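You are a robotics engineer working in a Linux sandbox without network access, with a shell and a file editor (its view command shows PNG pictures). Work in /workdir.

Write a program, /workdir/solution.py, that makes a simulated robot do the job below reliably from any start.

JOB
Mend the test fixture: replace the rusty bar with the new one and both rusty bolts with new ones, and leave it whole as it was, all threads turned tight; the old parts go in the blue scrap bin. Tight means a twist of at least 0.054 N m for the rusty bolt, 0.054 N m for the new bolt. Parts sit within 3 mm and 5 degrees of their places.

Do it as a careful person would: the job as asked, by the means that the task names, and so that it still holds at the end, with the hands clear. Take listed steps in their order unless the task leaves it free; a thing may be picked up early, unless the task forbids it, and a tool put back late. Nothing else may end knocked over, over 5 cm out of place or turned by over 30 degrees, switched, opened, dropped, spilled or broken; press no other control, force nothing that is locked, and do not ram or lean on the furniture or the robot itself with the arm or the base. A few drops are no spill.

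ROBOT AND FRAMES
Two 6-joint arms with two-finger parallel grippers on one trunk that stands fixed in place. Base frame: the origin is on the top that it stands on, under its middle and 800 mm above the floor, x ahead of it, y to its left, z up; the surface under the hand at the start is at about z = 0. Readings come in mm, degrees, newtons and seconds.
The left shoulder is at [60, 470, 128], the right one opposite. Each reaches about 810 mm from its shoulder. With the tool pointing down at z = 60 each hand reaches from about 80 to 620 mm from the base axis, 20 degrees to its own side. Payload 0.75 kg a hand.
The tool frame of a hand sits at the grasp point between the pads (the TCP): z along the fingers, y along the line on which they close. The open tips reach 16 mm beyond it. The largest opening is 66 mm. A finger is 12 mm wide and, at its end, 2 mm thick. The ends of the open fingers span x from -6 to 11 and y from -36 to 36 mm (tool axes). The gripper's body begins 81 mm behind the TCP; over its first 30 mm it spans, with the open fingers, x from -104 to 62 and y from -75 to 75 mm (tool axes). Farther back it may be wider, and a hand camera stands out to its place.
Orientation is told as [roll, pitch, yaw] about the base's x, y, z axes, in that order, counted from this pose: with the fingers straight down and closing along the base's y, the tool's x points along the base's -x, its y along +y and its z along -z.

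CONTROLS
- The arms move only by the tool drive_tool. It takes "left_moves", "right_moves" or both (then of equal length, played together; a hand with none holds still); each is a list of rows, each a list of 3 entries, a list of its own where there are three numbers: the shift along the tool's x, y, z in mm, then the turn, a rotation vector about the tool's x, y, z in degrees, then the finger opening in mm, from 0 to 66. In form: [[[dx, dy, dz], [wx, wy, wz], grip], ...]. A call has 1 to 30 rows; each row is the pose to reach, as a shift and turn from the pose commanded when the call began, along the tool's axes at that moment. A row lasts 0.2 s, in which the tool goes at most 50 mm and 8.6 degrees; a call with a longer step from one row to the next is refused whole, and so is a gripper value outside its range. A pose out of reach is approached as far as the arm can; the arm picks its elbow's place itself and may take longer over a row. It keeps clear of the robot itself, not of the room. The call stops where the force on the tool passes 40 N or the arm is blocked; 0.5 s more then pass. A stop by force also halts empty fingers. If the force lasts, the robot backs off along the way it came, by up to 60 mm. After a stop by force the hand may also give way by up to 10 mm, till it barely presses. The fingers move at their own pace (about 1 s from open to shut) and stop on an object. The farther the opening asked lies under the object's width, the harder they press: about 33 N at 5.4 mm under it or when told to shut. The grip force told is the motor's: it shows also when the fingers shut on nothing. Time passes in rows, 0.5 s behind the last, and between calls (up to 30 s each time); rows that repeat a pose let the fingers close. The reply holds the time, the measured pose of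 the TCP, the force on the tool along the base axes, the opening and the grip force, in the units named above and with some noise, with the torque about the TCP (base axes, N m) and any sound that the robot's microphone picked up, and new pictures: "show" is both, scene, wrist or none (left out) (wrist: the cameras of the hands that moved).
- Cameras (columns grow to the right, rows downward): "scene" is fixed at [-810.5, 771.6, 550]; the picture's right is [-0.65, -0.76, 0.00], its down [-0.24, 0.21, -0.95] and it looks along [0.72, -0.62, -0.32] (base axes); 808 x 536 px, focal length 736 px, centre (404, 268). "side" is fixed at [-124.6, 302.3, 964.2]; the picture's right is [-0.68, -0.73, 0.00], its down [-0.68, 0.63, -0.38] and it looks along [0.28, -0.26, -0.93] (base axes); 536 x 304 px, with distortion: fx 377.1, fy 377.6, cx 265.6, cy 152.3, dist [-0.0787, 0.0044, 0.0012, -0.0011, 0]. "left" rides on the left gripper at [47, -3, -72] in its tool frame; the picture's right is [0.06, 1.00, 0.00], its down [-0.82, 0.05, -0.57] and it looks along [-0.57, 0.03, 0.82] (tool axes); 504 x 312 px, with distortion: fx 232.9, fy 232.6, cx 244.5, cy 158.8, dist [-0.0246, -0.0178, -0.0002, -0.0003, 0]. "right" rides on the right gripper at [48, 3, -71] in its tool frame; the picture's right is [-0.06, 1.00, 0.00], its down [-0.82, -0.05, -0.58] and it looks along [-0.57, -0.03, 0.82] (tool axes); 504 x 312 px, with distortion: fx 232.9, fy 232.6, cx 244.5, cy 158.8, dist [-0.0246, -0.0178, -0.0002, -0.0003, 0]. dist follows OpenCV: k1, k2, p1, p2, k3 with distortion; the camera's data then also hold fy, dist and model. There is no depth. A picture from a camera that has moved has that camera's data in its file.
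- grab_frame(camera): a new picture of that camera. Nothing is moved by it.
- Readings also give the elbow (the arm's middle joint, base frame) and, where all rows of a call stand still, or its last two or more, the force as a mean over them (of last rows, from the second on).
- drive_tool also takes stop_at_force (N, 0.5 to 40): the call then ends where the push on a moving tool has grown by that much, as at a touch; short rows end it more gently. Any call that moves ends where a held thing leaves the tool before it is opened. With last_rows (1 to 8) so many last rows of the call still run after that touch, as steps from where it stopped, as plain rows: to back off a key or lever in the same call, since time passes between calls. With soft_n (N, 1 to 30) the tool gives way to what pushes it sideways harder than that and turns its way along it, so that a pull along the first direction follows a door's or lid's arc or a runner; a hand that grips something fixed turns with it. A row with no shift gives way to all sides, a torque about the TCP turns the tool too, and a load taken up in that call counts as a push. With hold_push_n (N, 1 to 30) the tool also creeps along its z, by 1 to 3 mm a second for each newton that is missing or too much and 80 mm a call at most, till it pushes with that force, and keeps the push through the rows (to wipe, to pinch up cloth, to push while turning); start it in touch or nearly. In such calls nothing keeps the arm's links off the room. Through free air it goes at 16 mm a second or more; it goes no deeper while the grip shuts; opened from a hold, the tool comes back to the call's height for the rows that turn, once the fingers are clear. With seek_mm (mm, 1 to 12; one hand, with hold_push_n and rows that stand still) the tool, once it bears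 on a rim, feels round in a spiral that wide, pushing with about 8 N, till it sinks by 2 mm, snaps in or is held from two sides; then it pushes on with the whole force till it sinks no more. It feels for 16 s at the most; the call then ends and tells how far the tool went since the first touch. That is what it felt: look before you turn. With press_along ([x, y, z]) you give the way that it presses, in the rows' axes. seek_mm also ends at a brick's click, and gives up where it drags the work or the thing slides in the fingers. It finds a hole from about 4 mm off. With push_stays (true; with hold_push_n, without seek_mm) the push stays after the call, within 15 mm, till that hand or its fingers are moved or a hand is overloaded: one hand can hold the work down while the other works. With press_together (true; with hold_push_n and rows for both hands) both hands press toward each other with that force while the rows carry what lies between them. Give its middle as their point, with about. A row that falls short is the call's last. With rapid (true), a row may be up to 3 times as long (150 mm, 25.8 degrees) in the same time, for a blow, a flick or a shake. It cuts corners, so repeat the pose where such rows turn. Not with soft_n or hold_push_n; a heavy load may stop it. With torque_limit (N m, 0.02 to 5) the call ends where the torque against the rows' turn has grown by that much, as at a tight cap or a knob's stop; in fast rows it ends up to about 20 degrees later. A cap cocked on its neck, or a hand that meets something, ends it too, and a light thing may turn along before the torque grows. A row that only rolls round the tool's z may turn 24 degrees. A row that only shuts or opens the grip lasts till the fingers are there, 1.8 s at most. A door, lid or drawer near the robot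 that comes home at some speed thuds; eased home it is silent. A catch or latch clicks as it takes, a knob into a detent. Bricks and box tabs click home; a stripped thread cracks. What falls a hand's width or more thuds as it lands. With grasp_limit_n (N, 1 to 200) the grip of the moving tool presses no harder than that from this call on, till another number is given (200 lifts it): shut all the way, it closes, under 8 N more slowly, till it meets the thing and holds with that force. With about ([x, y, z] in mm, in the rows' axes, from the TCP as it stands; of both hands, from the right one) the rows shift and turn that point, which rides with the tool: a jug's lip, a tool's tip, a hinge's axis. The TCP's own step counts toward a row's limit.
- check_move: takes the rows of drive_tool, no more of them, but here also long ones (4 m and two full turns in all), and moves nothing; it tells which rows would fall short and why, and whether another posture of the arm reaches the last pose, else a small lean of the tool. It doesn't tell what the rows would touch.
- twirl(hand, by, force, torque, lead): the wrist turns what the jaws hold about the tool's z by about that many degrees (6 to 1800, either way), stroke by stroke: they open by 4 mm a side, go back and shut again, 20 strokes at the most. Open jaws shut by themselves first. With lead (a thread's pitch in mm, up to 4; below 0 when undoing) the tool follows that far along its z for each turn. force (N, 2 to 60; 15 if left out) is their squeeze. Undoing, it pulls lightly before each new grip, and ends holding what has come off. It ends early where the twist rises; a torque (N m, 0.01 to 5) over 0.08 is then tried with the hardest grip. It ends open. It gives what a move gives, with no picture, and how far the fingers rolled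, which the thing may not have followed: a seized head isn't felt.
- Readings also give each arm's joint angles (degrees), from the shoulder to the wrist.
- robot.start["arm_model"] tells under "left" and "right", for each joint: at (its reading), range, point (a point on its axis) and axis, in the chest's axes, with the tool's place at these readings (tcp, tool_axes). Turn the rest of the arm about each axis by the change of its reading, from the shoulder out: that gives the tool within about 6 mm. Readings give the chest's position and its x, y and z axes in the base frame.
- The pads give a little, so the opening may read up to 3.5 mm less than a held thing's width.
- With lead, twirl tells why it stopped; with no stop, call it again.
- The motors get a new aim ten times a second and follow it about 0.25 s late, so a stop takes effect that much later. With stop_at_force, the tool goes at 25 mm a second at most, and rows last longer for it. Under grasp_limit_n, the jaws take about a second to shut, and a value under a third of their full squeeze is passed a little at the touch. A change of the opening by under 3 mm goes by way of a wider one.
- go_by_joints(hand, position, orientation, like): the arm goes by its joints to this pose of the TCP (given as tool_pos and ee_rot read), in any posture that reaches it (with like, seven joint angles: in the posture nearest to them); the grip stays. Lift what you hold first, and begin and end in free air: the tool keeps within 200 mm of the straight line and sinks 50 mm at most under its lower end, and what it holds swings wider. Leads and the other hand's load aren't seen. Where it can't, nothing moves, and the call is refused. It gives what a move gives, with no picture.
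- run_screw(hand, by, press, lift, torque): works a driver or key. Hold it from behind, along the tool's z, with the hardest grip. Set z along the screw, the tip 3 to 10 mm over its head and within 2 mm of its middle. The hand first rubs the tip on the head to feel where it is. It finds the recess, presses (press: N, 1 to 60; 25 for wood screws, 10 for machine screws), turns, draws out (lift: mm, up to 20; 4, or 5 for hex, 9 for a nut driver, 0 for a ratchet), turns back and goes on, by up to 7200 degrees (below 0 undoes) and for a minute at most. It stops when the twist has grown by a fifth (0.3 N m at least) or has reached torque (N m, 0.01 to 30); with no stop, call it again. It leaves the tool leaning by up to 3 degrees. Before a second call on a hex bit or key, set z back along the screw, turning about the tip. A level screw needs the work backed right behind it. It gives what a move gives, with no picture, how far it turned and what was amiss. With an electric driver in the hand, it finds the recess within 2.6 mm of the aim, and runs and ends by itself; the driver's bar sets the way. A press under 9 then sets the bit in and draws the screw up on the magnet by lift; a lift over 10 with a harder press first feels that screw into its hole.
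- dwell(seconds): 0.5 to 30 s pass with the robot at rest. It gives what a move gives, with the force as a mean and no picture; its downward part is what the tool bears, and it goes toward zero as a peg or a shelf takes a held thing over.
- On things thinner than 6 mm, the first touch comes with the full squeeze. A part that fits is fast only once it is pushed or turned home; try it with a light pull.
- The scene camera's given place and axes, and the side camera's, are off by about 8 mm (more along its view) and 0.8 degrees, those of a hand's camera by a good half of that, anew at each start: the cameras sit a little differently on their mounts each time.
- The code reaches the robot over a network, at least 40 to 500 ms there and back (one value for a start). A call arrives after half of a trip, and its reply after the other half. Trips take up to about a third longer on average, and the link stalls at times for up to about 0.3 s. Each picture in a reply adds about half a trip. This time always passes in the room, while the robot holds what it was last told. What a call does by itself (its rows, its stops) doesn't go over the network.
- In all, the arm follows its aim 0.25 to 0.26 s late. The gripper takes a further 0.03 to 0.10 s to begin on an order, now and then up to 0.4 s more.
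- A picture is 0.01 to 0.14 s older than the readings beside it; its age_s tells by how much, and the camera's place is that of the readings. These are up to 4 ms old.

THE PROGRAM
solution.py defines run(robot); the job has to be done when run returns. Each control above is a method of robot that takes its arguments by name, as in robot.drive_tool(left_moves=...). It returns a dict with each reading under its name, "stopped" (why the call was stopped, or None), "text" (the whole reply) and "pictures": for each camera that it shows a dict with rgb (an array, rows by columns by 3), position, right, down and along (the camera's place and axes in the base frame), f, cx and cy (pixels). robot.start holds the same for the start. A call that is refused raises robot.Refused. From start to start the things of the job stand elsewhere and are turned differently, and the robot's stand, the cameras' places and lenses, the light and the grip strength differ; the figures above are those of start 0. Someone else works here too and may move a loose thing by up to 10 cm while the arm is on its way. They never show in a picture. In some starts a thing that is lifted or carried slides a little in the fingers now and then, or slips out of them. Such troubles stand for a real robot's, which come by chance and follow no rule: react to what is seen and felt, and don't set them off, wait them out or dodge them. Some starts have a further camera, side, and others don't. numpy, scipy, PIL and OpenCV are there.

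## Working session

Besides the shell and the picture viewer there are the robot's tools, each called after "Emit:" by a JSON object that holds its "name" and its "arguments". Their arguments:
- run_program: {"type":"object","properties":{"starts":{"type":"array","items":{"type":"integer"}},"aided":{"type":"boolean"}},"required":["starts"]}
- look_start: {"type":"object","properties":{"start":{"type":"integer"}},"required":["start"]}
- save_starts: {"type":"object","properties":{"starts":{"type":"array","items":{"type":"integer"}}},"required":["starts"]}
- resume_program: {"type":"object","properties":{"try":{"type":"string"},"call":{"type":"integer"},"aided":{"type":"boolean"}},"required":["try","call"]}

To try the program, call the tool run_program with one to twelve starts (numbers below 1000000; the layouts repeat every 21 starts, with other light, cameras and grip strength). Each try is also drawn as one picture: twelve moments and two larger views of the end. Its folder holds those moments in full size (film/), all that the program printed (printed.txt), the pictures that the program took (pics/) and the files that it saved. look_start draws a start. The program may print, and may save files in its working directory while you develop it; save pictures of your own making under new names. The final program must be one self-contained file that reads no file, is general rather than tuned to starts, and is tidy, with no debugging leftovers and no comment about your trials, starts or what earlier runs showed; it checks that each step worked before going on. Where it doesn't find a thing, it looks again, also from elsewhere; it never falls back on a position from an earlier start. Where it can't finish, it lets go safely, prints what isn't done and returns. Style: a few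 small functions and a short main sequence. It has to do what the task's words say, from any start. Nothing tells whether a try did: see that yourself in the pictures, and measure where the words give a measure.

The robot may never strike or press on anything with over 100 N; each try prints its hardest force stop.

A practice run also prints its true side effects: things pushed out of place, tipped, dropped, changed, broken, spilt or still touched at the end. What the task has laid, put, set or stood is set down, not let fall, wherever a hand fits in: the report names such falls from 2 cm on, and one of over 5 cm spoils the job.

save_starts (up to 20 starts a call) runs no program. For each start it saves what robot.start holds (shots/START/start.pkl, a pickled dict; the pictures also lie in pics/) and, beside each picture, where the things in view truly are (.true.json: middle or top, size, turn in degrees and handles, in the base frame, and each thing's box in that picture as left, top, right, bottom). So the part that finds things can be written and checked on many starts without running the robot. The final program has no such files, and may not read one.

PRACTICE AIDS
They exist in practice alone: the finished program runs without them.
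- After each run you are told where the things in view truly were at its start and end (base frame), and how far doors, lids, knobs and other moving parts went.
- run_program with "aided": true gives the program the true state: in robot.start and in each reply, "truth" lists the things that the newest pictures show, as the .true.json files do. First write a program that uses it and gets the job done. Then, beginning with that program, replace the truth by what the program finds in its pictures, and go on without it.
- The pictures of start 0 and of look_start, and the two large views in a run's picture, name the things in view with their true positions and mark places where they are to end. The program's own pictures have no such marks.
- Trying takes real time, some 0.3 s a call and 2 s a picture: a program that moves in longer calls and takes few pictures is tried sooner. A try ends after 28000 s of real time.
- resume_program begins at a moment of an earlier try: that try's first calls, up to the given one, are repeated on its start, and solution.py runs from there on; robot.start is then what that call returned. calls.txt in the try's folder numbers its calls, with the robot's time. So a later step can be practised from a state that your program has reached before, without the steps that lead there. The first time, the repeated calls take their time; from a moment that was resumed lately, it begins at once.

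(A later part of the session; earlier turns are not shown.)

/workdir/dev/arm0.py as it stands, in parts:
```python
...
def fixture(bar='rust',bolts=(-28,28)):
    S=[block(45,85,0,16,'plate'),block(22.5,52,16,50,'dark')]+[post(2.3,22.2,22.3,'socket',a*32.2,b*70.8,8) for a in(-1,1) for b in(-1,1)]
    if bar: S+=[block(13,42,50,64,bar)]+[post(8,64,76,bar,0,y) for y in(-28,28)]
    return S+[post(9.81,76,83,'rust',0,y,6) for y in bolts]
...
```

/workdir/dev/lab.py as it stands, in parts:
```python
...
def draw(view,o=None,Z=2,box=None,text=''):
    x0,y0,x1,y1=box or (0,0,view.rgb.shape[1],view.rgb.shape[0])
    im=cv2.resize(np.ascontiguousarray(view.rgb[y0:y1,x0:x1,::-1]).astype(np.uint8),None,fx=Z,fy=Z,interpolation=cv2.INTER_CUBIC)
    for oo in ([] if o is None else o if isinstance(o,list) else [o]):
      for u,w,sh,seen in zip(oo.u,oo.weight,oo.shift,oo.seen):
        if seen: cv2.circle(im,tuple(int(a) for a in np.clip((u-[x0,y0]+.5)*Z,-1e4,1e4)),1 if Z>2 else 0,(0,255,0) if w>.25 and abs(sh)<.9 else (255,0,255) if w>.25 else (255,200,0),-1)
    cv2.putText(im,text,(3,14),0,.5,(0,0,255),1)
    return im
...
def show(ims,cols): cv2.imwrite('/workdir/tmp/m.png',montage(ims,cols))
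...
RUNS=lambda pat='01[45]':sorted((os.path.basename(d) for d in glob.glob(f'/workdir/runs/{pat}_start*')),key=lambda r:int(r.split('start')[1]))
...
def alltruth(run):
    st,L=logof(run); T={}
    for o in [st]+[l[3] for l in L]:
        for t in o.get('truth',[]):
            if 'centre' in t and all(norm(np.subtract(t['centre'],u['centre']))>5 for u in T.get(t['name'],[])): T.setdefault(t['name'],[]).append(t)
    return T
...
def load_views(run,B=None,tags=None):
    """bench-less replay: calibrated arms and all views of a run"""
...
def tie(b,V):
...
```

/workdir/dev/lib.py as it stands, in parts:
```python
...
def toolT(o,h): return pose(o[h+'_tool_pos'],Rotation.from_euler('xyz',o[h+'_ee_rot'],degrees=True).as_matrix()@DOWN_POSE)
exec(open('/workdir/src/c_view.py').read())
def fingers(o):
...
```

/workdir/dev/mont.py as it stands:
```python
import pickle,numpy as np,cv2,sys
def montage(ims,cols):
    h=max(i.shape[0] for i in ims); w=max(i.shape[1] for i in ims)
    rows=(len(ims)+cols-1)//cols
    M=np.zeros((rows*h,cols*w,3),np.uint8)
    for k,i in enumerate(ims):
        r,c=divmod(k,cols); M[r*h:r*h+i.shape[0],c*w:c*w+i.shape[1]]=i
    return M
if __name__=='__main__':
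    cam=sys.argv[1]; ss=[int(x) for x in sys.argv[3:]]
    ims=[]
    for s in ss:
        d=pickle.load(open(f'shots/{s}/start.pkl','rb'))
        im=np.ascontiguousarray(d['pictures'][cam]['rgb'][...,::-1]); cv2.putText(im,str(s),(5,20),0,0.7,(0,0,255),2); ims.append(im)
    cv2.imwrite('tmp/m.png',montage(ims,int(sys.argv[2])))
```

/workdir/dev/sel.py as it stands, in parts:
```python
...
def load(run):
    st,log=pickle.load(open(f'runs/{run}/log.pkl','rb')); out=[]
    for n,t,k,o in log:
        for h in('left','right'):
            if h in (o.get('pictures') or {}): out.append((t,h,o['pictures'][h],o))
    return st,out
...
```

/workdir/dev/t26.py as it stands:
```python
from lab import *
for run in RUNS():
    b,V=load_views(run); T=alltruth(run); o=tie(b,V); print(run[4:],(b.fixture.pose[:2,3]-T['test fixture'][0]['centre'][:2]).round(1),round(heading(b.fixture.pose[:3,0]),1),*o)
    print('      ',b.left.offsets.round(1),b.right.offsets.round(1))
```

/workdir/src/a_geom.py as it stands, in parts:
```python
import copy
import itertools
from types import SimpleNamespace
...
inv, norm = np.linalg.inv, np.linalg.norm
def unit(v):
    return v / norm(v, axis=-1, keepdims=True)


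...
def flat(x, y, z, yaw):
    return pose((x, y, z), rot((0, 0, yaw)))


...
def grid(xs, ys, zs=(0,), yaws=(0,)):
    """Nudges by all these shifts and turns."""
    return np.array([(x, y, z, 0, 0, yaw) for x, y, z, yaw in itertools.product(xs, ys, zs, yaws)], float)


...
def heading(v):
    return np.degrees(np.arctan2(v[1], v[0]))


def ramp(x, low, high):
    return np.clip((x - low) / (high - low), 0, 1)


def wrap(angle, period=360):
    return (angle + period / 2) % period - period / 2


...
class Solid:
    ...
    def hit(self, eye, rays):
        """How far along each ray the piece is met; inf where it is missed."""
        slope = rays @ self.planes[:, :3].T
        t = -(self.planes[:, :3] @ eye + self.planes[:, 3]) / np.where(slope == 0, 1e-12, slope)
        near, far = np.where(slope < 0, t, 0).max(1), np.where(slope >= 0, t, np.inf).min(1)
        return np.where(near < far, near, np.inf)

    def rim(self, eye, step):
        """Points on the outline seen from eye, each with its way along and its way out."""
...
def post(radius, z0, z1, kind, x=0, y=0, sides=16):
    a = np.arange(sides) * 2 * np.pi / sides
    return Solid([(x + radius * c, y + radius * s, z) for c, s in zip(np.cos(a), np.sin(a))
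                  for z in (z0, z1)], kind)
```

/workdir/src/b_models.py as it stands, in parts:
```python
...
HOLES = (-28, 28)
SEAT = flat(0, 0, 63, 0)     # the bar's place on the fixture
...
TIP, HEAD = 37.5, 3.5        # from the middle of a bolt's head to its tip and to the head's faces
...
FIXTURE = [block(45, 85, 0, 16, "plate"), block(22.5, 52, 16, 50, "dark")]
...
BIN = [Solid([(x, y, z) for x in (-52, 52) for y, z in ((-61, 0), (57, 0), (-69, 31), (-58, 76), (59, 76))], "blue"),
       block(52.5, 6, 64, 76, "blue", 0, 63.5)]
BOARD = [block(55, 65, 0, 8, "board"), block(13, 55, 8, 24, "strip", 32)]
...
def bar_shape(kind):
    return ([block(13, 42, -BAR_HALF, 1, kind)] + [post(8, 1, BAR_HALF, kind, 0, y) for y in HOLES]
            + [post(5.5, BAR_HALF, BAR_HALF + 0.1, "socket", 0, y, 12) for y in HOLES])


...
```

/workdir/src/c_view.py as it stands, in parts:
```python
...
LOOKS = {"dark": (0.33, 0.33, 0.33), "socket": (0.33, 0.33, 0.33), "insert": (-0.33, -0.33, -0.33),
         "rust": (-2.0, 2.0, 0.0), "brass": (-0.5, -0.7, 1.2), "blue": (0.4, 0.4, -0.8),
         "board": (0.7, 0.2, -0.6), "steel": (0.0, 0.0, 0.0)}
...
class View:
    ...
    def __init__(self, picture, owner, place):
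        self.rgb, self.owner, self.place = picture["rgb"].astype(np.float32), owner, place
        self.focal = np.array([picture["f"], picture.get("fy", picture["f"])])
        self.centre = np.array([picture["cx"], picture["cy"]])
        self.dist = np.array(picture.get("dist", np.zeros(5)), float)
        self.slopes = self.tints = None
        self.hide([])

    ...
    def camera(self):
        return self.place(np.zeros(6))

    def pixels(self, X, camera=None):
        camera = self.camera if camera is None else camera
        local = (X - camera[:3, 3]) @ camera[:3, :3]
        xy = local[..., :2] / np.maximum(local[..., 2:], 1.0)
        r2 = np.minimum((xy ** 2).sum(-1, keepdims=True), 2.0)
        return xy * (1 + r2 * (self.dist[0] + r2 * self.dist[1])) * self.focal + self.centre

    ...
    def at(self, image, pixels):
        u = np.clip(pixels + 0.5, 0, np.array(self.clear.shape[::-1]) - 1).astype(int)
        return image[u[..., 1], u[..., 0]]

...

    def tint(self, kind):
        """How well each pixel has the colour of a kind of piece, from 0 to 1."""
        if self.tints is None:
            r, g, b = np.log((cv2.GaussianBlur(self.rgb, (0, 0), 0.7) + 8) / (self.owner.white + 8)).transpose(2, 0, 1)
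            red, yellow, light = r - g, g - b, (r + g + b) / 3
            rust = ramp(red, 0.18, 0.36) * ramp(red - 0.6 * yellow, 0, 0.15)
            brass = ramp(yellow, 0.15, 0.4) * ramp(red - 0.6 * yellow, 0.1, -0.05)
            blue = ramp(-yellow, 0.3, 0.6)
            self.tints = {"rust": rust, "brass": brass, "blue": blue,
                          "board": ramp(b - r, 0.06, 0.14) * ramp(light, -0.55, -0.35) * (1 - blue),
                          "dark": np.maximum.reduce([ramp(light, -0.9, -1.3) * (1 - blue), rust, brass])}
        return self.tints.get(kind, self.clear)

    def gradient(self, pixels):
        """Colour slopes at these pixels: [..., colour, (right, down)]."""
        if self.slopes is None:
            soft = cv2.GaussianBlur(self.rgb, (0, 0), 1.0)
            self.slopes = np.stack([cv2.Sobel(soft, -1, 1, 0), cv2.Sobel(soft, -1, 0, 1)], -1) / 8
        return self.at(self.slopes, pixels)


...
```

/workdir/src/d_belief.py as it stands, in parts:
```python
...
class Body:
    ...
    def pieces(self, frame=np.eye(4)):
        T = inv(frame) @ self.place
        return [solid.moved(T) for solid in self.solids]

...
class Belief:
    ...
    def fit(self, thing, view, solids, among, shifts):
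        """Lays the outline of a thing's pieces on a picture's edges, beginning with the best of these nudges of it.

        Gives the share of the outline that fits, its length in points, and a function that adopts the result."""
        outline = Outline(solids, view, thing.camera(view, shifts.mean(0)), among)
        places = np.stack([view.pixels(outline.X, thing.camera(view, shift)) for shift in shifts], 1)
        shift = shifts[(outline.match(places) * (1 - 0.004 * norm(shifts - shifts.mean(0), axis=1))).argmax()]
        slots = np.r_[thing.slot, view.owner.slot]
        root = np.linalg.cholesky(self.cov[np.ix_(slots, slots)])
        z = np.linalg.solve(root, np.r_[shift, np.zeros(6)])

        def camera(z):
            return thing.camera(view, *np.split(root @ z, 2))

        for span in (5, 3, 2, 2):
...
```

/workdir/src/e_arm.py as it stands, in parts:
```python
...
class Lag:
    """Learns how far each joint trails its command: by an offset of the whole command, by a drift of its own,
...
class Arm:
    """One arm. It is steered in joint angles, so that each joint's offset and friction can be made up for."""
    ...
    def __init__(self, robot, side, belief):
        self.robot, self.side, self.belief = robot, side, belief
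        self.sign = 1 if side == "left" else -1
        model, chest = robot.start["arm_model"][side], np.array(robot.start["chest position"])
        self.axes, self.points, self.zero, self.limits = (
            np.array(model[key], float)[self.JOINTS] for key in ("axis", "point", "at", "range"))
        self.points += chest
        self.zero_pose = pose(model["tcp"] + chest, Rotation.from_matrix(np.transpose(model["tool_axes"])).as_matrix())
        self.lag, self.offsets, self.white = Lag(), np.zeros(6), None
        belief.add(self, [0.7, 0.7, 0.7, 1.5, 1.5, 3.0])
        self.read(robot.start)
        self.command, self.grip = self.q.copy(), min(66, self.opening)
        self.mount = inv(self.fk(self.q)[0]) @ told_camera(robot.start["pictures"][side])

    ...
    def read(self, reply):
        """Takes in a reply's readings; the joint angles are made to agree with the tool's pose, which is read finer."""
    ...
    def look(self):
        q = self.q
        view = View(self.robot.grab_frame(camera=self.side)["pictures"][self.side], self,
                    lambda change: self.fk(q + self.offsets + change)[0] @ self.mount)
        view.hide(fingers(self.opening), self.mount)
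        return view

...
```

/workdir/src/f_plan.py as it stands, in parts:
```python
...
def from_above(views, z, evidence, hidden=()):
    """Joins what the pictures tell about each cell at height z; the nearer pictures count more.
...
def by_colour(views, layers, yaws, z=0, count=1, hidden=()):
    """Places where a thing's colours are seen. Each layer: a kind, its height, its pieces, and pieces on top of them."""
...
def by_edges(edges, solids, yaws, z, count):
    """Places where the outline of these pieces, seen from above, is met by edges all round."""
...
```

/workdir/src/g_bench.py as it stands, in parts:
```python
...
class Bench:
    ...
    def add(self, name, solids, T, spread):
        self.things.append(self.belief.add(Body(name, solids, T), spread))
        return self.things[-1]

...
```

View /workdir/tmp/m.png

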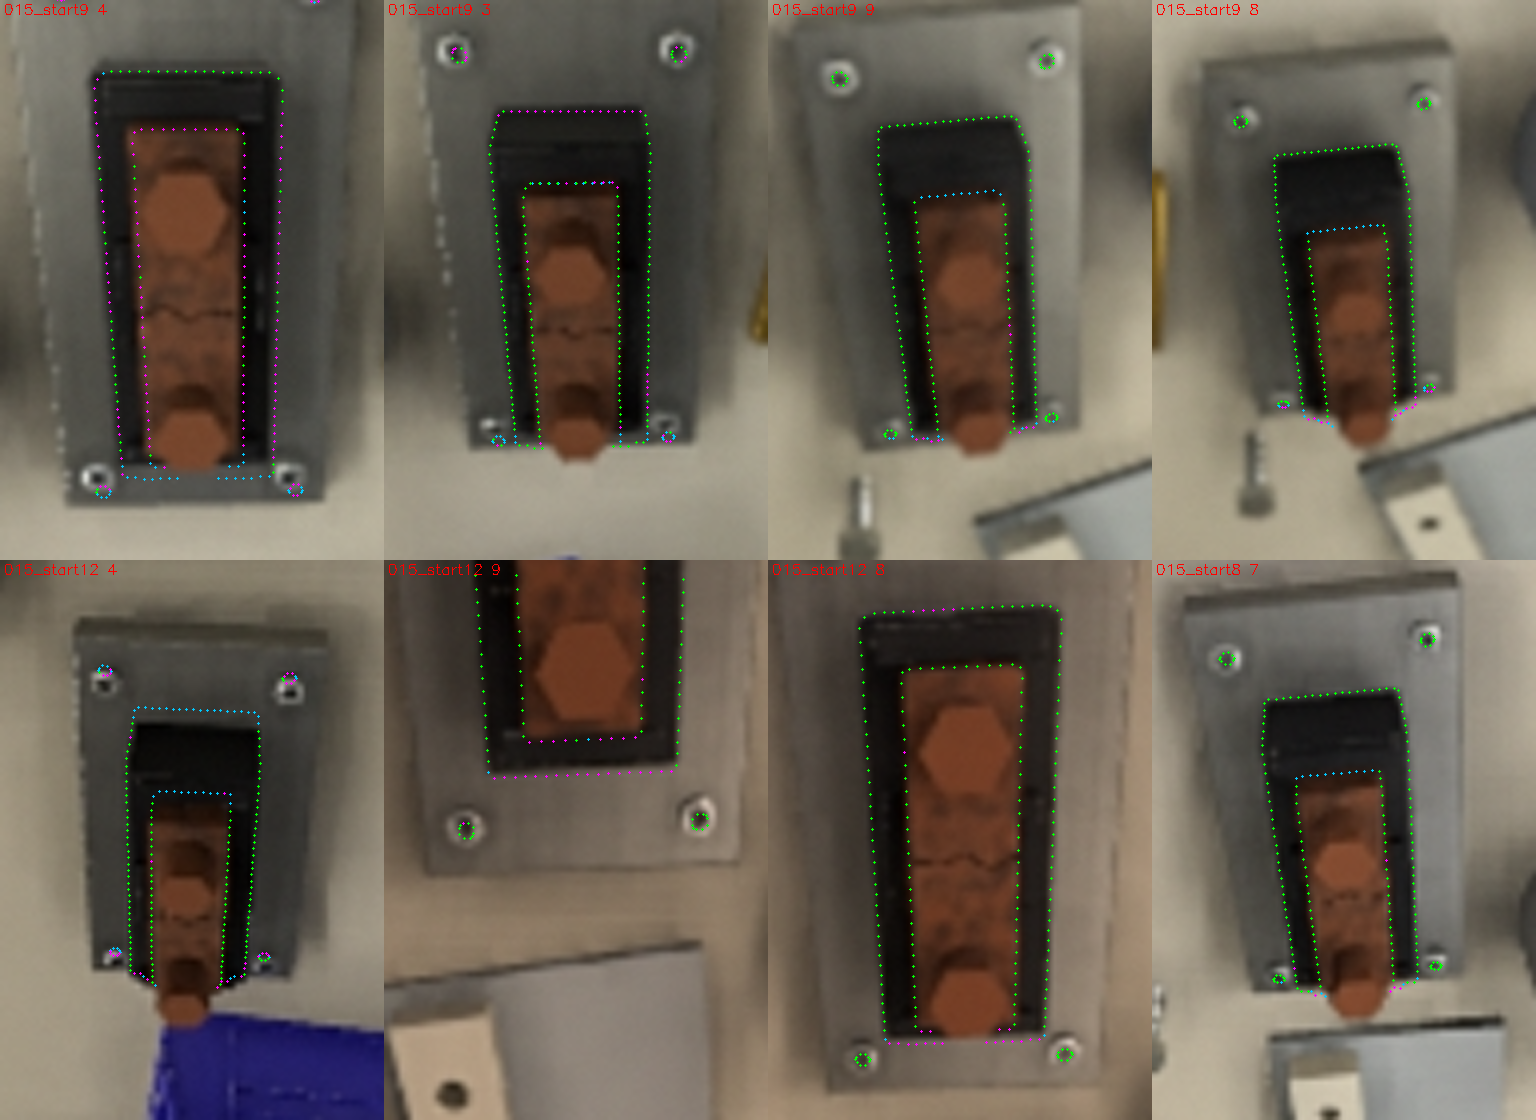

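```bash
cd /workdir && python - <<'E'
s=open('src/c_view.py').read()
i=s.index('    def gradient(self, pixels):')
s=s[:i]+'''    @functools.cached_property
    def gain(self):
        """How much a step of colour counts at each pixel: more in the shade."""
        return 110 / (cv2.GaussianBlur(self.rgb, (0, 0), 1.5).mean(-1) + 35)

    @functools.cached_property
    def slopes(self):
        """Colour slopes: [row, column, colour, (right, down)]."""
        soft = cv2.GaussianBlur(self.rgb, (0, 0), 0.8)
        return np.stack([cv2.Sobel(soft, -1, 1, 0), cv2.Sobel(soft, -1, 0, 1)], -1) * self.gain[..., None, None] / 8


class Outline:
    """The visible outline of a thing's pieces, as a camera placed in the thing's frame sees it."""

    def __init__(self, solids, view, camera, among=()):
        eye, every = camera[:3, 3], [*solids, *among]
        rims = [solid.rim(eye, 1.25 if solid.kind == "socket" else 2.5) for solid in solids]
        X, along, out = (np.concatenate(part) for part in zip(*rims))
        piece = np.repeat(np.arange(len(solids)), [len(rim[0]) for rim in rims])
        kinds = np.array([solid.kind for solid in every] + ["nothing"])

        def first_hit(offset):
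            hits = np.array([solid.hit(eye, X + offset * out - eye) for solid in every])
            return np.where(np.isfinite(hits.min(0)), hits.argmin(0), -1), hits.min(0)

        inside, (outside, how_far), beyond = first_hit(-0.3)[0], first_hit(0.3), first_hit(1.2)[0]
        keep = (inside == piece) & (kinds[outside] != kinds[piece]) & (how_far > 0.97)
        keep &= (kinds[beyond] == kinds[outside]) & np.isin(kinds[piece], list(LOOKS))
        self.view, self.X, self.piece, self.kinds = view, X[keep], piece[keep], kinds[piece[keep]]
        self.u, along, out = (view.pixels((X + 0.1 * way)[keep], camera) for way in (0, along, out))
        across = unit(along - self.u + 1e-9)[:, ::-1] * (1, -1)
        self.normal = across * np.sign(((out - self.u) * across).sum(1))[:, None]
        self.look = np.array([LOOKS[kind] for kind in self.kinds]).reshape(-1, 1, 3)

    def contrast(self, change):
        """Strength of colour changes [point, place, colour] in the way each point expects them."""
        return np.where(self.look.any(-1), (change * self.look).sum(-1), np.abs(change).max(-1))

    def belongs(self, u):
        """How well the colour just inside the pixels u[point, place] suits each point's piece."""
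        inside, tints = u - 2 * self.normal[:, None], np.zeros(u.shape[:2])
        for kind in set(self.kinds):
            tints[self.kinds == kind] = self.view.at(self.view.tint(kind), inside[self.kinds == kind])
        return 0.3 + 0.7 * tints

    def match(self, u):
        """How well each point fits the picture at several places u[point, place], from 0 to 1."""
        change = (self.view.at(self.view.slopes, u) * self.normal[:, None, None]).sum(-1)
        return np.tanh(np.maximum(self.contrast(change), 0) / 8) * self.belongs(u) * self.view.at(self.view.clear, u)

    def snap(self, span):
        """Finds the picture's edge within span pixels of each point. A socket is found as a whole."""
        start, reach = self.u.copy(), np.full((len(self.u), 1), span)
        offsets = grid(*[np.arange(-span, span + 1)] * 2)[:, :2]
        matches = self.match(self.u[:, None] + offsets) * np.exp(-0.15 * (norm(offsets, axis=1) / span) ** 2)
        for piece in set(self.piece[self.kinds == "socket"]):
            start[self.piece == piece] += offsets[matches[self.piece == piece].sum(0).argmax()]
            reach[self.piece == piece] = 1
        s = np.arange(-span - 1.5, span + 1.75, 0.5)
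        path = (start[:, None] + self.normal[:, None] * s[:, None]).astype(np.float32)
        colours = cv2.remap(self.view.rgb, path, None, cv2.INTER_LINEAR) if len(path) else np.zeros((0, len(s), 3))
        strength, s, path = self.contrast(colours[:, 4:] - colours[:, :-4]), s[3:-3], path[:, 3:-3]
        before, peak, after = strength[:, :-2], strength[:, 1:-1], strength[:, 2:]
        merit = peak * (peak >= np.maximum(before, after)) * self.belongs(path) * self.view.at(self.view.gain, path)
        best = np.arange(len(path)), (merit * np.exp(-0.5 * (s / reach) ** 2)).argmax(1)
        between = np.clip((before - after) / np.minimum(before - 2 * peak + after, -1e-6), -1, 1)
        self.edge = start + self.normal * (s + 0.25 * between)[best][:, None]
        self.seen = self.view.at(self.view.clear, self.u) * self.view.at(self.view.clear, self.edge) > 0
        self.weight = self.seen * ramp(merit[best], 4, 20)
        return self

    def misfit(self, camera):
        return ((self.view.pixels(self.X, camera) - self.edge) * self.normal).sum(1) * self.weight
'''
i=s.index('    def tint(self, kind):'); j=s.index('    @functools.cached_property\n    def gain')
s=s[:i]+'''    def tint(self, kind):
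        return self.tints.get(kind, self.clear)

    @functools.cached_property
    def tints(self):
        """How well each pixel has the colour of each kind of piece, from 0 to 1."""
        r, g, b = np.log((cv2.GaussianBlur(self.rgb, (0, 0), 0.7) + 8) / (self.owner.white + 8)).transpose(2, 0, 1)
        red, yellow, light = r - g, g - b, (r + g + b) / 3
        rust = ramp(red, 0.18, 0.36) * ramp(red - 0.6 * yellow, 0, 0.15)
        brass = ramp(yellow, 0.15, 0.4) * ramp(red - 0.6 * yellow, 0.1, -0.05)
        blue = ramp(-yellow, 0.3, 0.6)
        return {"rust": rust, "brass": brass, "blue": blue,
                "board": ramp(b - r, 0.06, 0.14) * ramp(light, -0.55, -0.35) * (1 - blue),
                "dark": np.maximum.reduce([ramp(light, -0.9, -1.3) * (1 - blue), rust, brass])}

'''+s[j:]
s=s.replace('        self.slopes = self.tints = None\n','')
open('src/c_view.py','w').write(s)
def sub(f,a,b,n=1):
    s=open(f).read(); assert a in s,(f,a); open(f,'w').write(s.replace(a,b) if n==0 else s.replace(a,b,n))
sub('src/a_geom.py','import itertools','import functools\nimport itertools')
sub('src/d_belief.py','outline.match(places) *','outline.match(places).sum(0) *')
sub('dev/lab.py','zip(oo.u,oo.weight,oo.shift,oo.seen)','zip(oo.u,oo.weight,((oo.edge-oo.u)*oo.normal).sum(1),oo.seen)')
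sub('src/e_arm.py','self.lag, self.offsets, self.white = Lag(), np.zeros(6), None','self.lag, self.offsets, self.white = Lag(), np.array([0, -0.7, 0.6, 0, 0, 0]), None')
E
cd dev; time python t26.py
```

```text
start1 [-1.5  2.4] 0.2 [0.81] 0.95/237/2.1 0.88/226/1.0 0.86/220/0.7 0.84/207/1.6 0.72/194/2.2 [0.75] 0.93/219/1.3 0.90/200/2.1 0.89/189/1.1 0.78/186/1.0 0.71/178/0.3
       [ 0.6 -0.2  0.6 -2.6  0.5  2.7] [-0.4 -0.9  1.4 -0.1 -0.3  1.8]
start2 [5.6 0.5] 0.2 [0.73] 0.90/225/0.8 0.85/215/0.4 0.79/203/1.6 0.72/192/1.8 0.70/183/0.9 [0.82] 0.89/225/1.5 0.98/169/1.1 0.86/200/3.2 0.87/195/0.8 0.74/185/3.3
       [-0.1 -0.8  0.3 -0.7 -0.4  0.2] [-0.2 -0.2  0.2  0.4 -1.1 -2.9]
start3 [-0.5 -1.5] 0.1 [0.72] 0.85/226/0.5 0.80/215/0.8 0.77/204/1.1 0.69/193/2.3 0.66/184/2.0 [0.81] 0.83/228/1.7 0.97/177/1.2 0.79/201/2.3 0.75/196/0.8 0.68/188/2.4
       [ 0.  -0.6  0.8 -0.  -0.1  2. ] [-0.5 -1.2  0.7  2.   0.3 -2.8]
start4 [-0.2  0.9] 0.4 [0.71] 0.84/229/0.5 0.81/215/0.9 0.81/203/0.9 0.75/192/1.4 0.73/183/1.8 [0.82] 0.91/228/2.5 0.90/168/1.6 0.90/202/1.4 0.84/196/1.1 0.83/186/1.6
       [-0.5 -0.8  0.7  0.9  0.2  1.7] [-0.6 -1.3  0.9  3.6 -1.3  0.2]
start5 [-1.6 -0.4] -0.2 [0.77] 0.89/240/2.0 0.80/224/1.1 0.78/209/1.7 0.77/199/1.5 0.73/186/0.9 [0.83] 0.94/217/2.0 0.91/209/2.4 0.86/197/2.5 0.85/186/1.6 0.77/180/1.8
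       [-0.9 -0.9  0.6  2.9  0.3 -1.6] [-0.8 -1.1  0.7  2.3  0.5  0.2]
start6 [-0.9  3.4] -0.2 [0.86] 0.95/236/1.9 0.92/241/0.5 0.86/222/1.6 0.85/210/1.7 0.78/201/1.1 [0.76] 0.85/212/1.4 0.85/201/2.5 0.81/192/0.9 0.67/183/1.4 0.61/177/3.6
       [ 1.2 -0.7  0.7 -3.3 -0.1 -0.5] [-0.  -1.2  1.4 -0.5 -0.7  2. ]
start7 [ 0.3 -2. ] -0.5 [0.90] 0.94/237/0.9 0.87/226/0.8 0.83/220/1.9 0.79/206/2.0 0.72/194/0.7 [0.75] 0.93/219/2.2 0.81/201/0.6 0.81/190/1.8 0.73/183/1.4 0.72/180/2.0
       [ 0.1 -0.8  0.6  0.9 -0.8  0.2] [ 0.1 -0.3  0.8 -1.3  0.  -4.6]
start8 [ 0.9 -1.9] 0.2 [0.72] 0.86/226/1.3 0.86/215/0.7 0.77/204/1.5 0.76/192/0.4 0.76/185/2.2 [0.83] 0.92/226/1.7 0.96/187/1.5 0.86/206/5.6 0.90/196/2.6 0.75/187/1.9
       [-0.2 -0.6  0.8 -1.5  0.7  1.5] [-0.3 -1.   0.7  2.  -1.   0.9]
start9 [1.5 6. ] -0.4 [0.84] 0.88/227/2.2 0.90/240/1.1 0.88/224/2.3 0.82/209/1.3 0.76/201/1.1 [0.77] 0.85/208/4.3 0.82/201/1.4 0.79/192/1.8 0.68/188/1.8 0.64/176/2.5
       [ 1.8 -1.1  0.4 -2.6 -2.  -1.3] [-2.1 -1.1  0.3  6.3  0.4 -2.1]
start10 [-2.4  1.8] -0.6 [0.74] 0.92/228/1.3 0.86/218/1.1 0.84/205/2.1 0.80/194/1.4 0.76/184/1.2 [0.80] 0.95/214/3.4 0.93/224/1.8 0.86/207/1.6 0.82/197/2.0 0.82/188/3.2
       [ 1.1 -0.9  0.9 -1.4 -1.7 -1.8] [-1.8 -1.3  0.6  3.2  2.2 -0.2]
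start11 [0.8 0.9] 0.3 [0.71] 0.82/227/1.7 0.81/216/2.0 0.71/204/2.7 0.70/193/1.4 0.67/184/1.5 [0.82] 0.90/226/1.7 0.89/189/2.3 0.91/206/1.5 0.85/195/0.7 0.81/187/1.6
       [ 0.2 -0.5  0.7 -2.4  0.5  5.1] [-0.4 -0.9  1.1  1.5 -1.   1.2]
start12 [-0.8 -2.7] 0.3 [0.66] 0.89/217/1.0 0.87/206/1.0 0.81/194/1.5 0.83/186/1.8 0.77/175/0.4 [0.88] 0.92/210/1.3 0.99/106/3.5 0.92/220/0.8 0.86/200/0.5 0.85/192/2.6
       [-0.8 -0.5  0.8  0.8  0.8 -1.6] [ 0.7 -0.8  1.1 -1.6 -0.4 -0.5]
start13 [-1.4  0.5] -0.1 [0.85] 0.93/236/1.1 0.90/231/1.2 0.85/220/3.0 0.84/210/1.6 0.74/194/0.9 [0.78] 0.93/219/2.0 0.84/203/0.9 0.83/193/2.0 0.63/186/0.8 0.48/176/0.8
       [ 0.5 -0.9  1.2 -1.2 -0.7 -0.4] [-0.8 -0.9  0.6  2.1  1.   0.6]
real	1m38.305s
user	1m34.297s
sys	0m0.540s
```

```bash
cd /workdir && sed -i 's/np.array(\[0, -0.7, 0.6, 0, 0, 0\])/np.array([0, -0.85, 0.8, 0, 0, 0])/; s/belief.add(self, \[0.7, 0.7, 0.7, 1.5, 1.5, 3.0\])/belief.add(self, [1.0, 0.5, 0.5, 2.5, 1.3, 3.0])/' src/e_arm.py && cat >> dev/lab.py <<'E'
def tied(run):
    f=f'/workdir/tmp/tied_{run}.pkl'
    if not os.path.exists(f):
        b,V=load_views(run); tie(b,V)
        pickle.dump(([(A.mount,A.white,A.offsets) for A in(b.left,b.right)],b.fixture.pose,b.belief.cov[np.ix_(*[np.r_[b.left.slot,b.right.slot,b.fixture.slot]]*2)]),open(f,'wb'))
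    S,P,cov=pickle.load(open(f,'rb')); cal=Arm.calibrate; Arm.calibrate=lambda A,views:[setattr(A,k,x) for k,x in zip(('mount','white','offsets'),S[A.side=='right'])]
    b,V=load_views(run); Arm.calibrate=cal
    b.fixture=b.add('test fixture',FIXTURE,P,0); b.belief.cov[:]=cov; b.bar=b.add('rusty bar',bar_shape('rust'),SEAT,0); b.bar.carrier=b.fixture
    for h in HOLES: b.add('rusty bolt',[post(9.3,-HEAD,HEAD,'rust')],flat(0,h,79.5,0),0).carrier=b.fixture
    return b,V
def survey_views(V): return [v for v in V if v.tag=='survey']
def mosaic(views,z,hidden=()):
    im=np.dstack([from_above(views,z,lambda v,lay:lay(v.rgb[...,k]/v.owner.white[k]*190),hidden) for k in(2,1,0)])
    return np.ascontiguousarray(np.clip(im,0,255).astype(np.uint8))
def cell(p): return tuple(int(round(a)) for a in (np.array(p[:2])-CELLS[0,0])/CELL)
E
cat > dev/t30.py <<'E'
from lab import *
ims=[]
for run in RUNS():
    b,V=tied(run); T=alltruth(run); S=survey_views(V); t0=time.time()
    hid=[p for t in b.things for p in t.pieces()]
    def err(P,name,dyaw,per):
        t=min(T[name],key=lambda t:norm(P[:2,3]-t['centre'][:2])); return f"{(P[:2,3]-t['centre'][:2]).round(0)} {wrap(heading(P[:3,0])-t['yaw']-dyaw,per):.0f}"
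    r=by_colour(S,[('blue',60,BIN,[])],np.arange(-90,90,10),count=2); o=f'{run[4:]:8s} bin {r[0][0]:.2f}/{r[1][0]:.2f} '+err(r[0][1],'blue scrap bin',0,180)
    r=by_colour(S,[('board',8,BOARD[:1],BOARD[1:])],np.arange(0,360,10),count=2,hidden=hid); o+=f' board {r[0][0]:.2f}/{r[1][0]:.2f} '+err(r[0][1],'spares board',90,360)
    r=by_colour(S,[('brass',18,bar_shape('brass')[:1],[])],np.arange(-90,90,10),count=2,hidden=hid); o+=f' bar {r[0][0]:.2f}/{r[1][0]:.2f} '+err(r[0][1],'new bar',90,180)
    print(o,round(time.time()-t0,1),r[1][1][:2,3])
    ims.append(mosaic(S,20))
show(ims[:10],5)
E
cd dev && time python t30.py
```

```text
start1   bin 0.57/0.44 [4. 2.] 3 board 0.37/0.35 [-2.  4.] -3 bar 0.85/0.43 [-0.  4.] -3 2.0 [329.   90.5]
start2   bin 0.69/0.40 [10. -4.] -6 board 0.55/0.53 [4. 1.] 1 bar 0.78/0.31 [5. 3.] -2 2.2 [ 48.5 164. ]
start3   bin 0.64/0.40 [ 2. -8.] -5 board 0.59/0.57 [-0.  2.] 0 bar 0.68/0.42 [4. 3.] -3 2.0 [321.5 266. ]
start4   bin 0.66/0.43 [10.  2.] 4 board 0.66/0.65 [-2.  4.] 0 bar 0.82/0.34 [-3.  4.] -1 2.1 [183.5 189.5]
start5   bin 0.61/0.45 [-2.  4.] -6 board 0.51/0.50 [-2.  1.] -4 bar 0.78/0.41 [-4.  2.] 3 2.0 [221.  14.]
start6   bin 0.61/0.49 [6. 4.] 0 board 0.66/0.62 [-1.  6.] 2 bar 0.67/0.40 [5. 7.] -3 2.1 [326.  369.5]
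start7   bin 0.60/0.47 [ 6. -0.] 2 board 0.48/0.47 [1. 0.] 0 bar 0.88/0.53 [0. 0.] 1 2.0 [318.5 362. ]
start8   bin 0.65/0.45 [10.  2.] -4 board 0.69/0.66 [0. 2.] 0 bar 0.65/0.30 [4. 4.] 0 2.1 [ 11.  291.5]
start9   bin 0.62/0.51 [ 3. 10.] 0 board 0.66/0.63 [2. 8.] 4 bar 0.77/0.42 [-0.  9.] 1 1.9 [198.5  -2.5]
start10  bin 0.64/0.43 [-6.  0.] -4 board 0.62/0.60 [0. 2.] 1 bar 0.81/0.38 [0. 4.] -6 1.6 [101.  219.5]
start11  bin 0.63/0.46 [4. 4.] 1 board 0.57/0.56 [0. 2.] 3 bar 0.80/0.36 [-1.  4.] -2 1.6 [329.   78.5]
start12  bin 0.67/0.44 [ 6. -6.] -3 board 0.69/0.60 [-4.  0.] 4 bar 0.75/0.40 [2. 2.] 1 2.0 [329.  14.]
start13  bin 0.60/0.52 [4. 6.] -4 board 0.41/0.39 [-1.  2.] -3 bar 0.84/0.38 [0. 3.] -3 2.3 [ 53. 194.]
real	2m9.312s
user	2m9.677s
sys	0m1.172s
```

View /workdir/tmp/m.png

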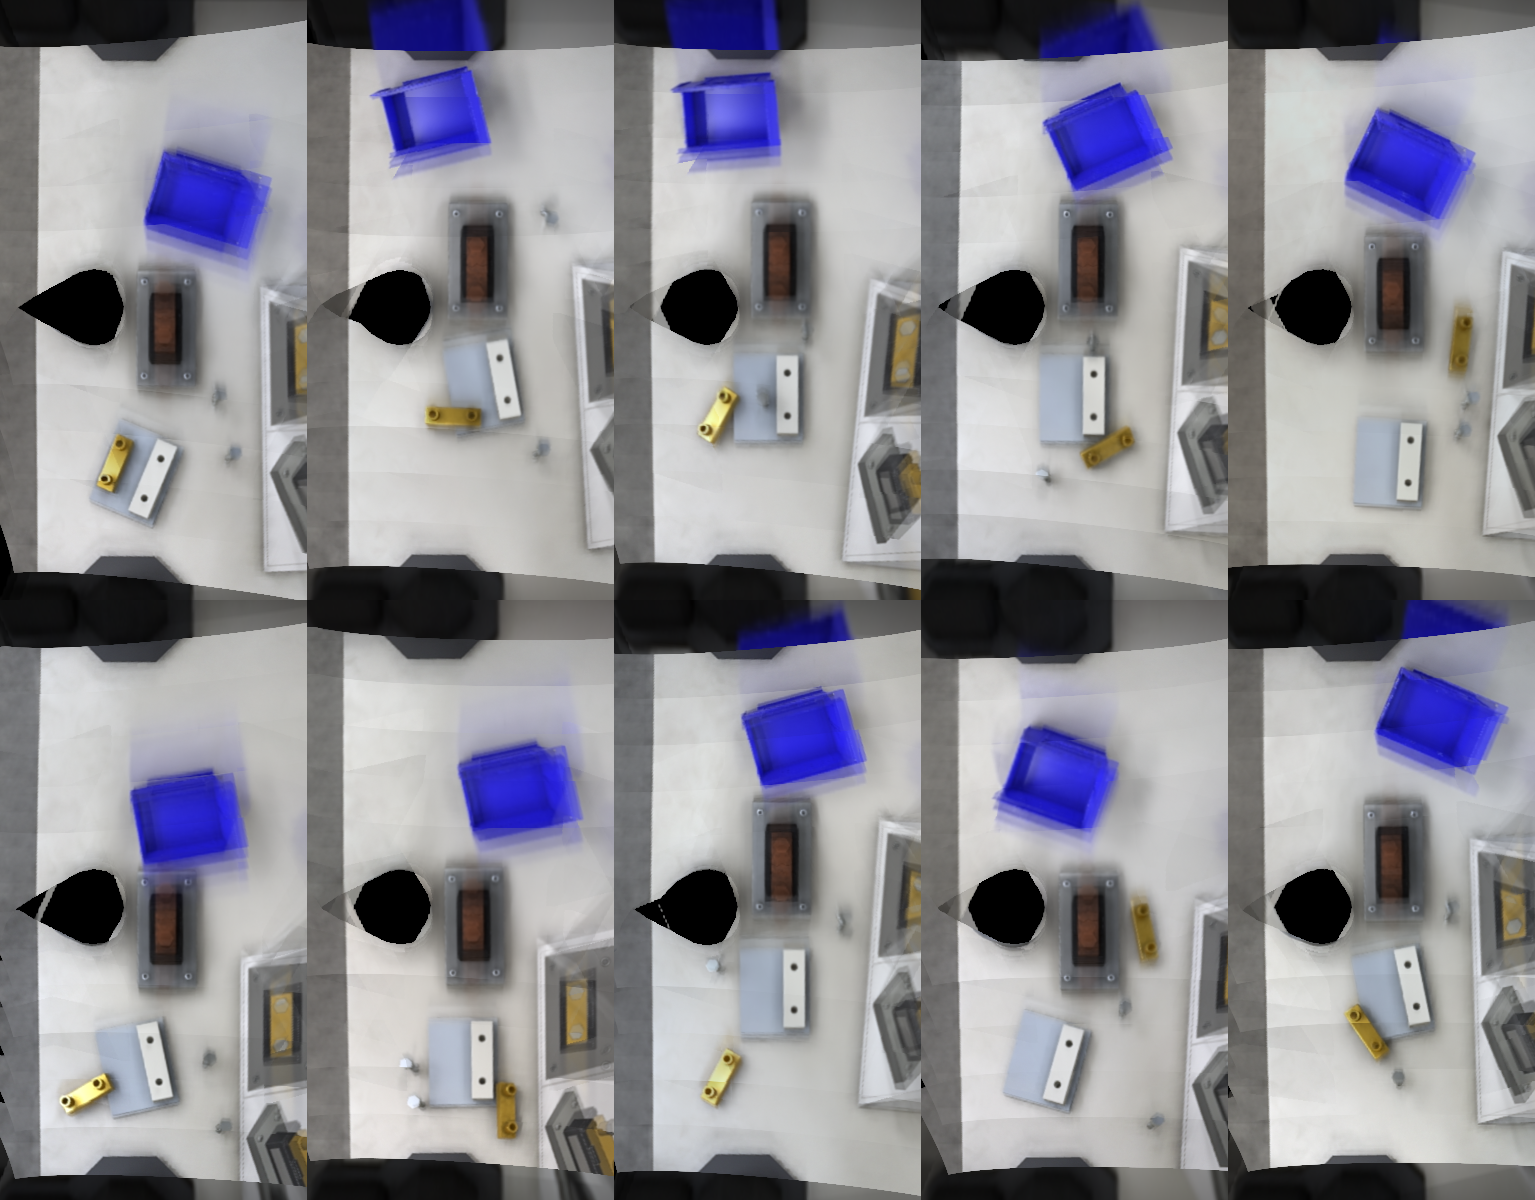

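```bash
cd /workdir/dev && cat > t31.py <<'E'
from lab import *
ims=[]
for run in RUNS():
    b,V=tied(run); T=alltruth(run); S=survey_views(V); t0=time.time()
    tb=T['blue scrap bin'][0]; b.add('bin',BIN,flat(*tb['centre'][:2],0,tb['yaw']),0)
    hid=[p for t in b.things for p in t.pieces()]
    C=[]
    for z in(38,46):
        E=from_above(S,z,oriented_edges,hid)
        C+=by_edges(E,[post(9.2,0,1,'')],[0],z,5)
    C.sort(key=lambda c:-c[0]); o=''
    for s,P in C:
        d=min(norm(P[:2,3]-t['centre'][:2]) for t in T['new bolt']); o+=f" {s:.2f}{'*' if d<9 else ''}@{P[2,3]:.0f}"+('' if d<9 else str(P[:2,3].round().astype(int)))
    print(run[4:],[round(t['centre'][2]) for t in T['new bolt']],o,round(time.time()-t0,1))
    ims.append(mosaic(S,40,hid)[150:])
show(ims[:10],5)
E
time python t31.py
```

```text
start1 [20, 20]  0.49*@38 0.43@46[311 113] 0.42*@38 0.41*@46 0.33@38[317 112] 0.32@38[317  47] 0.31@46[ 38 266] 0.31@38[ 35 264] 0.30*@46 0.30@46[311  50] 3.3
start2 [20, 20]  0.52*@38 0.49*@38 0.42*@46 0.33*@46 0.26@46[324  76] 0.24@38[ 62 168] 0.22@38[120 166] 0.22@38[306 214] 0.19@46[ 65 170] 0.18@46[ 108 -356] 3.4
start3 [20, 28]  0.43@46[286 102] 0.37@38[290 101] 0.32@38[298  38] 0.31*@46 0.31@46[293  40] 0.26*@38 0.26*@38 0.21@46[256 352] 0.19@38[ 16 190] 0.18@46[ 18 191] 3.4
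start4 [20, 20]  0.37*@38 0.37@38[305  50] 0.35@46[300  52] 0.31*@46 0.27@38[173 206] 0.25@46[304   0] 0.24@46[173 208] 0.22*@38 0.21@38[268 190] 0.18@46[ 101 -154] 3.0
start5 [20, 20]  0.55*@38 0.53*@38 0.43*@46 0.40*@46 0.26@46[322  58] 0.24@38[328  56] 0.22@38[140 268] 0.19@38[329  10] 0.19@46[308 161] 0.18@46[138 274] 3.3
start6 [20, 20]  0.48*@38 0.43*@46 0.42@46[275 210] 0.37@38[281 209] 0.34@46[ 29 272] 0.34@46[305 353] 0.33@46[275 150] 0.33@38[311 352] 0.32@38[ 26 270] 0.29@38[281 149] 3.5
start7 [20, 20]  0.47@46[167 336] 0.45@38[168 335] 0.44@46[260 194] 0.41@38[264 192] 0.41*@38 0.36@38[168 280] 0.35*@46 0.32@46[260 132] 0.32@38[264 131] 0.29@46[167 281] 4.1
start8 [20, 20]  0.43*@38 0.42*@38 0.36@46[311 -42] 0.31*@46 0.30@38[317 -38] 0.25@38[ 22 281] 0.22@46[ 198 -316] 0.22@46[ 26 282] 0.19@46[ 156 -158] 0.19@38[ 202 -313] 3.6
start9 [20, 20]  0.48*@38 0.46*@46 0.42*@38 0.35*@46 0.29@46[328  71] 0.29@46[322 132] 0.27@38[328 131] 0.21@46[ 80 275] 0.20@38[ 80 272] 0.20@38[329  68] 3.6
start10 [20, 20]  0.49*@38 0.48*@38 0.44*@46 0.36@46[282  36] 0.34@38[287  34] 0.31@38[ 95 216] 0.27@46[ 96 220] 0.26@38[ 65 164] 0.23@46[ 66 170] 0.22@46[ 101 -268] 4.5
start11 [20, 20]  0.40*@38 0.35@46[312 100] 0.31*@38 0.27@38[317  98] 0.26@38[110 215] 0.26@38[ 54 212] 0.22@46[110 216] 0.22@46[308  34] 0.22@46[ 60 210] 0.18@46[293 236] 3.9
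start12 [20, 20]  0.50*@38 0.46*@38 0.32@38[-19 160] 0.29@46[314  34] 0.29*@46 0.28@46[-14 161] 0.23*@46 0.22@38[320  34] 0.21@46[320 -18] 0.18@38[ 102 -385] 3.5
start13 [20, 7]  0.50*@38 0.32@38[ 60 209] 0.31*@46 0.30@46[131 335] 0.29@46[ 64 210] 0.28@46[322 172] 0.27@38[328 170] 0.26@38[ 77 263] 0.26@38[131 332] 0.26@46[ 78 264] 3.8
real	1m2.030s
user	1m2.226s
sys	0m1.414s
```

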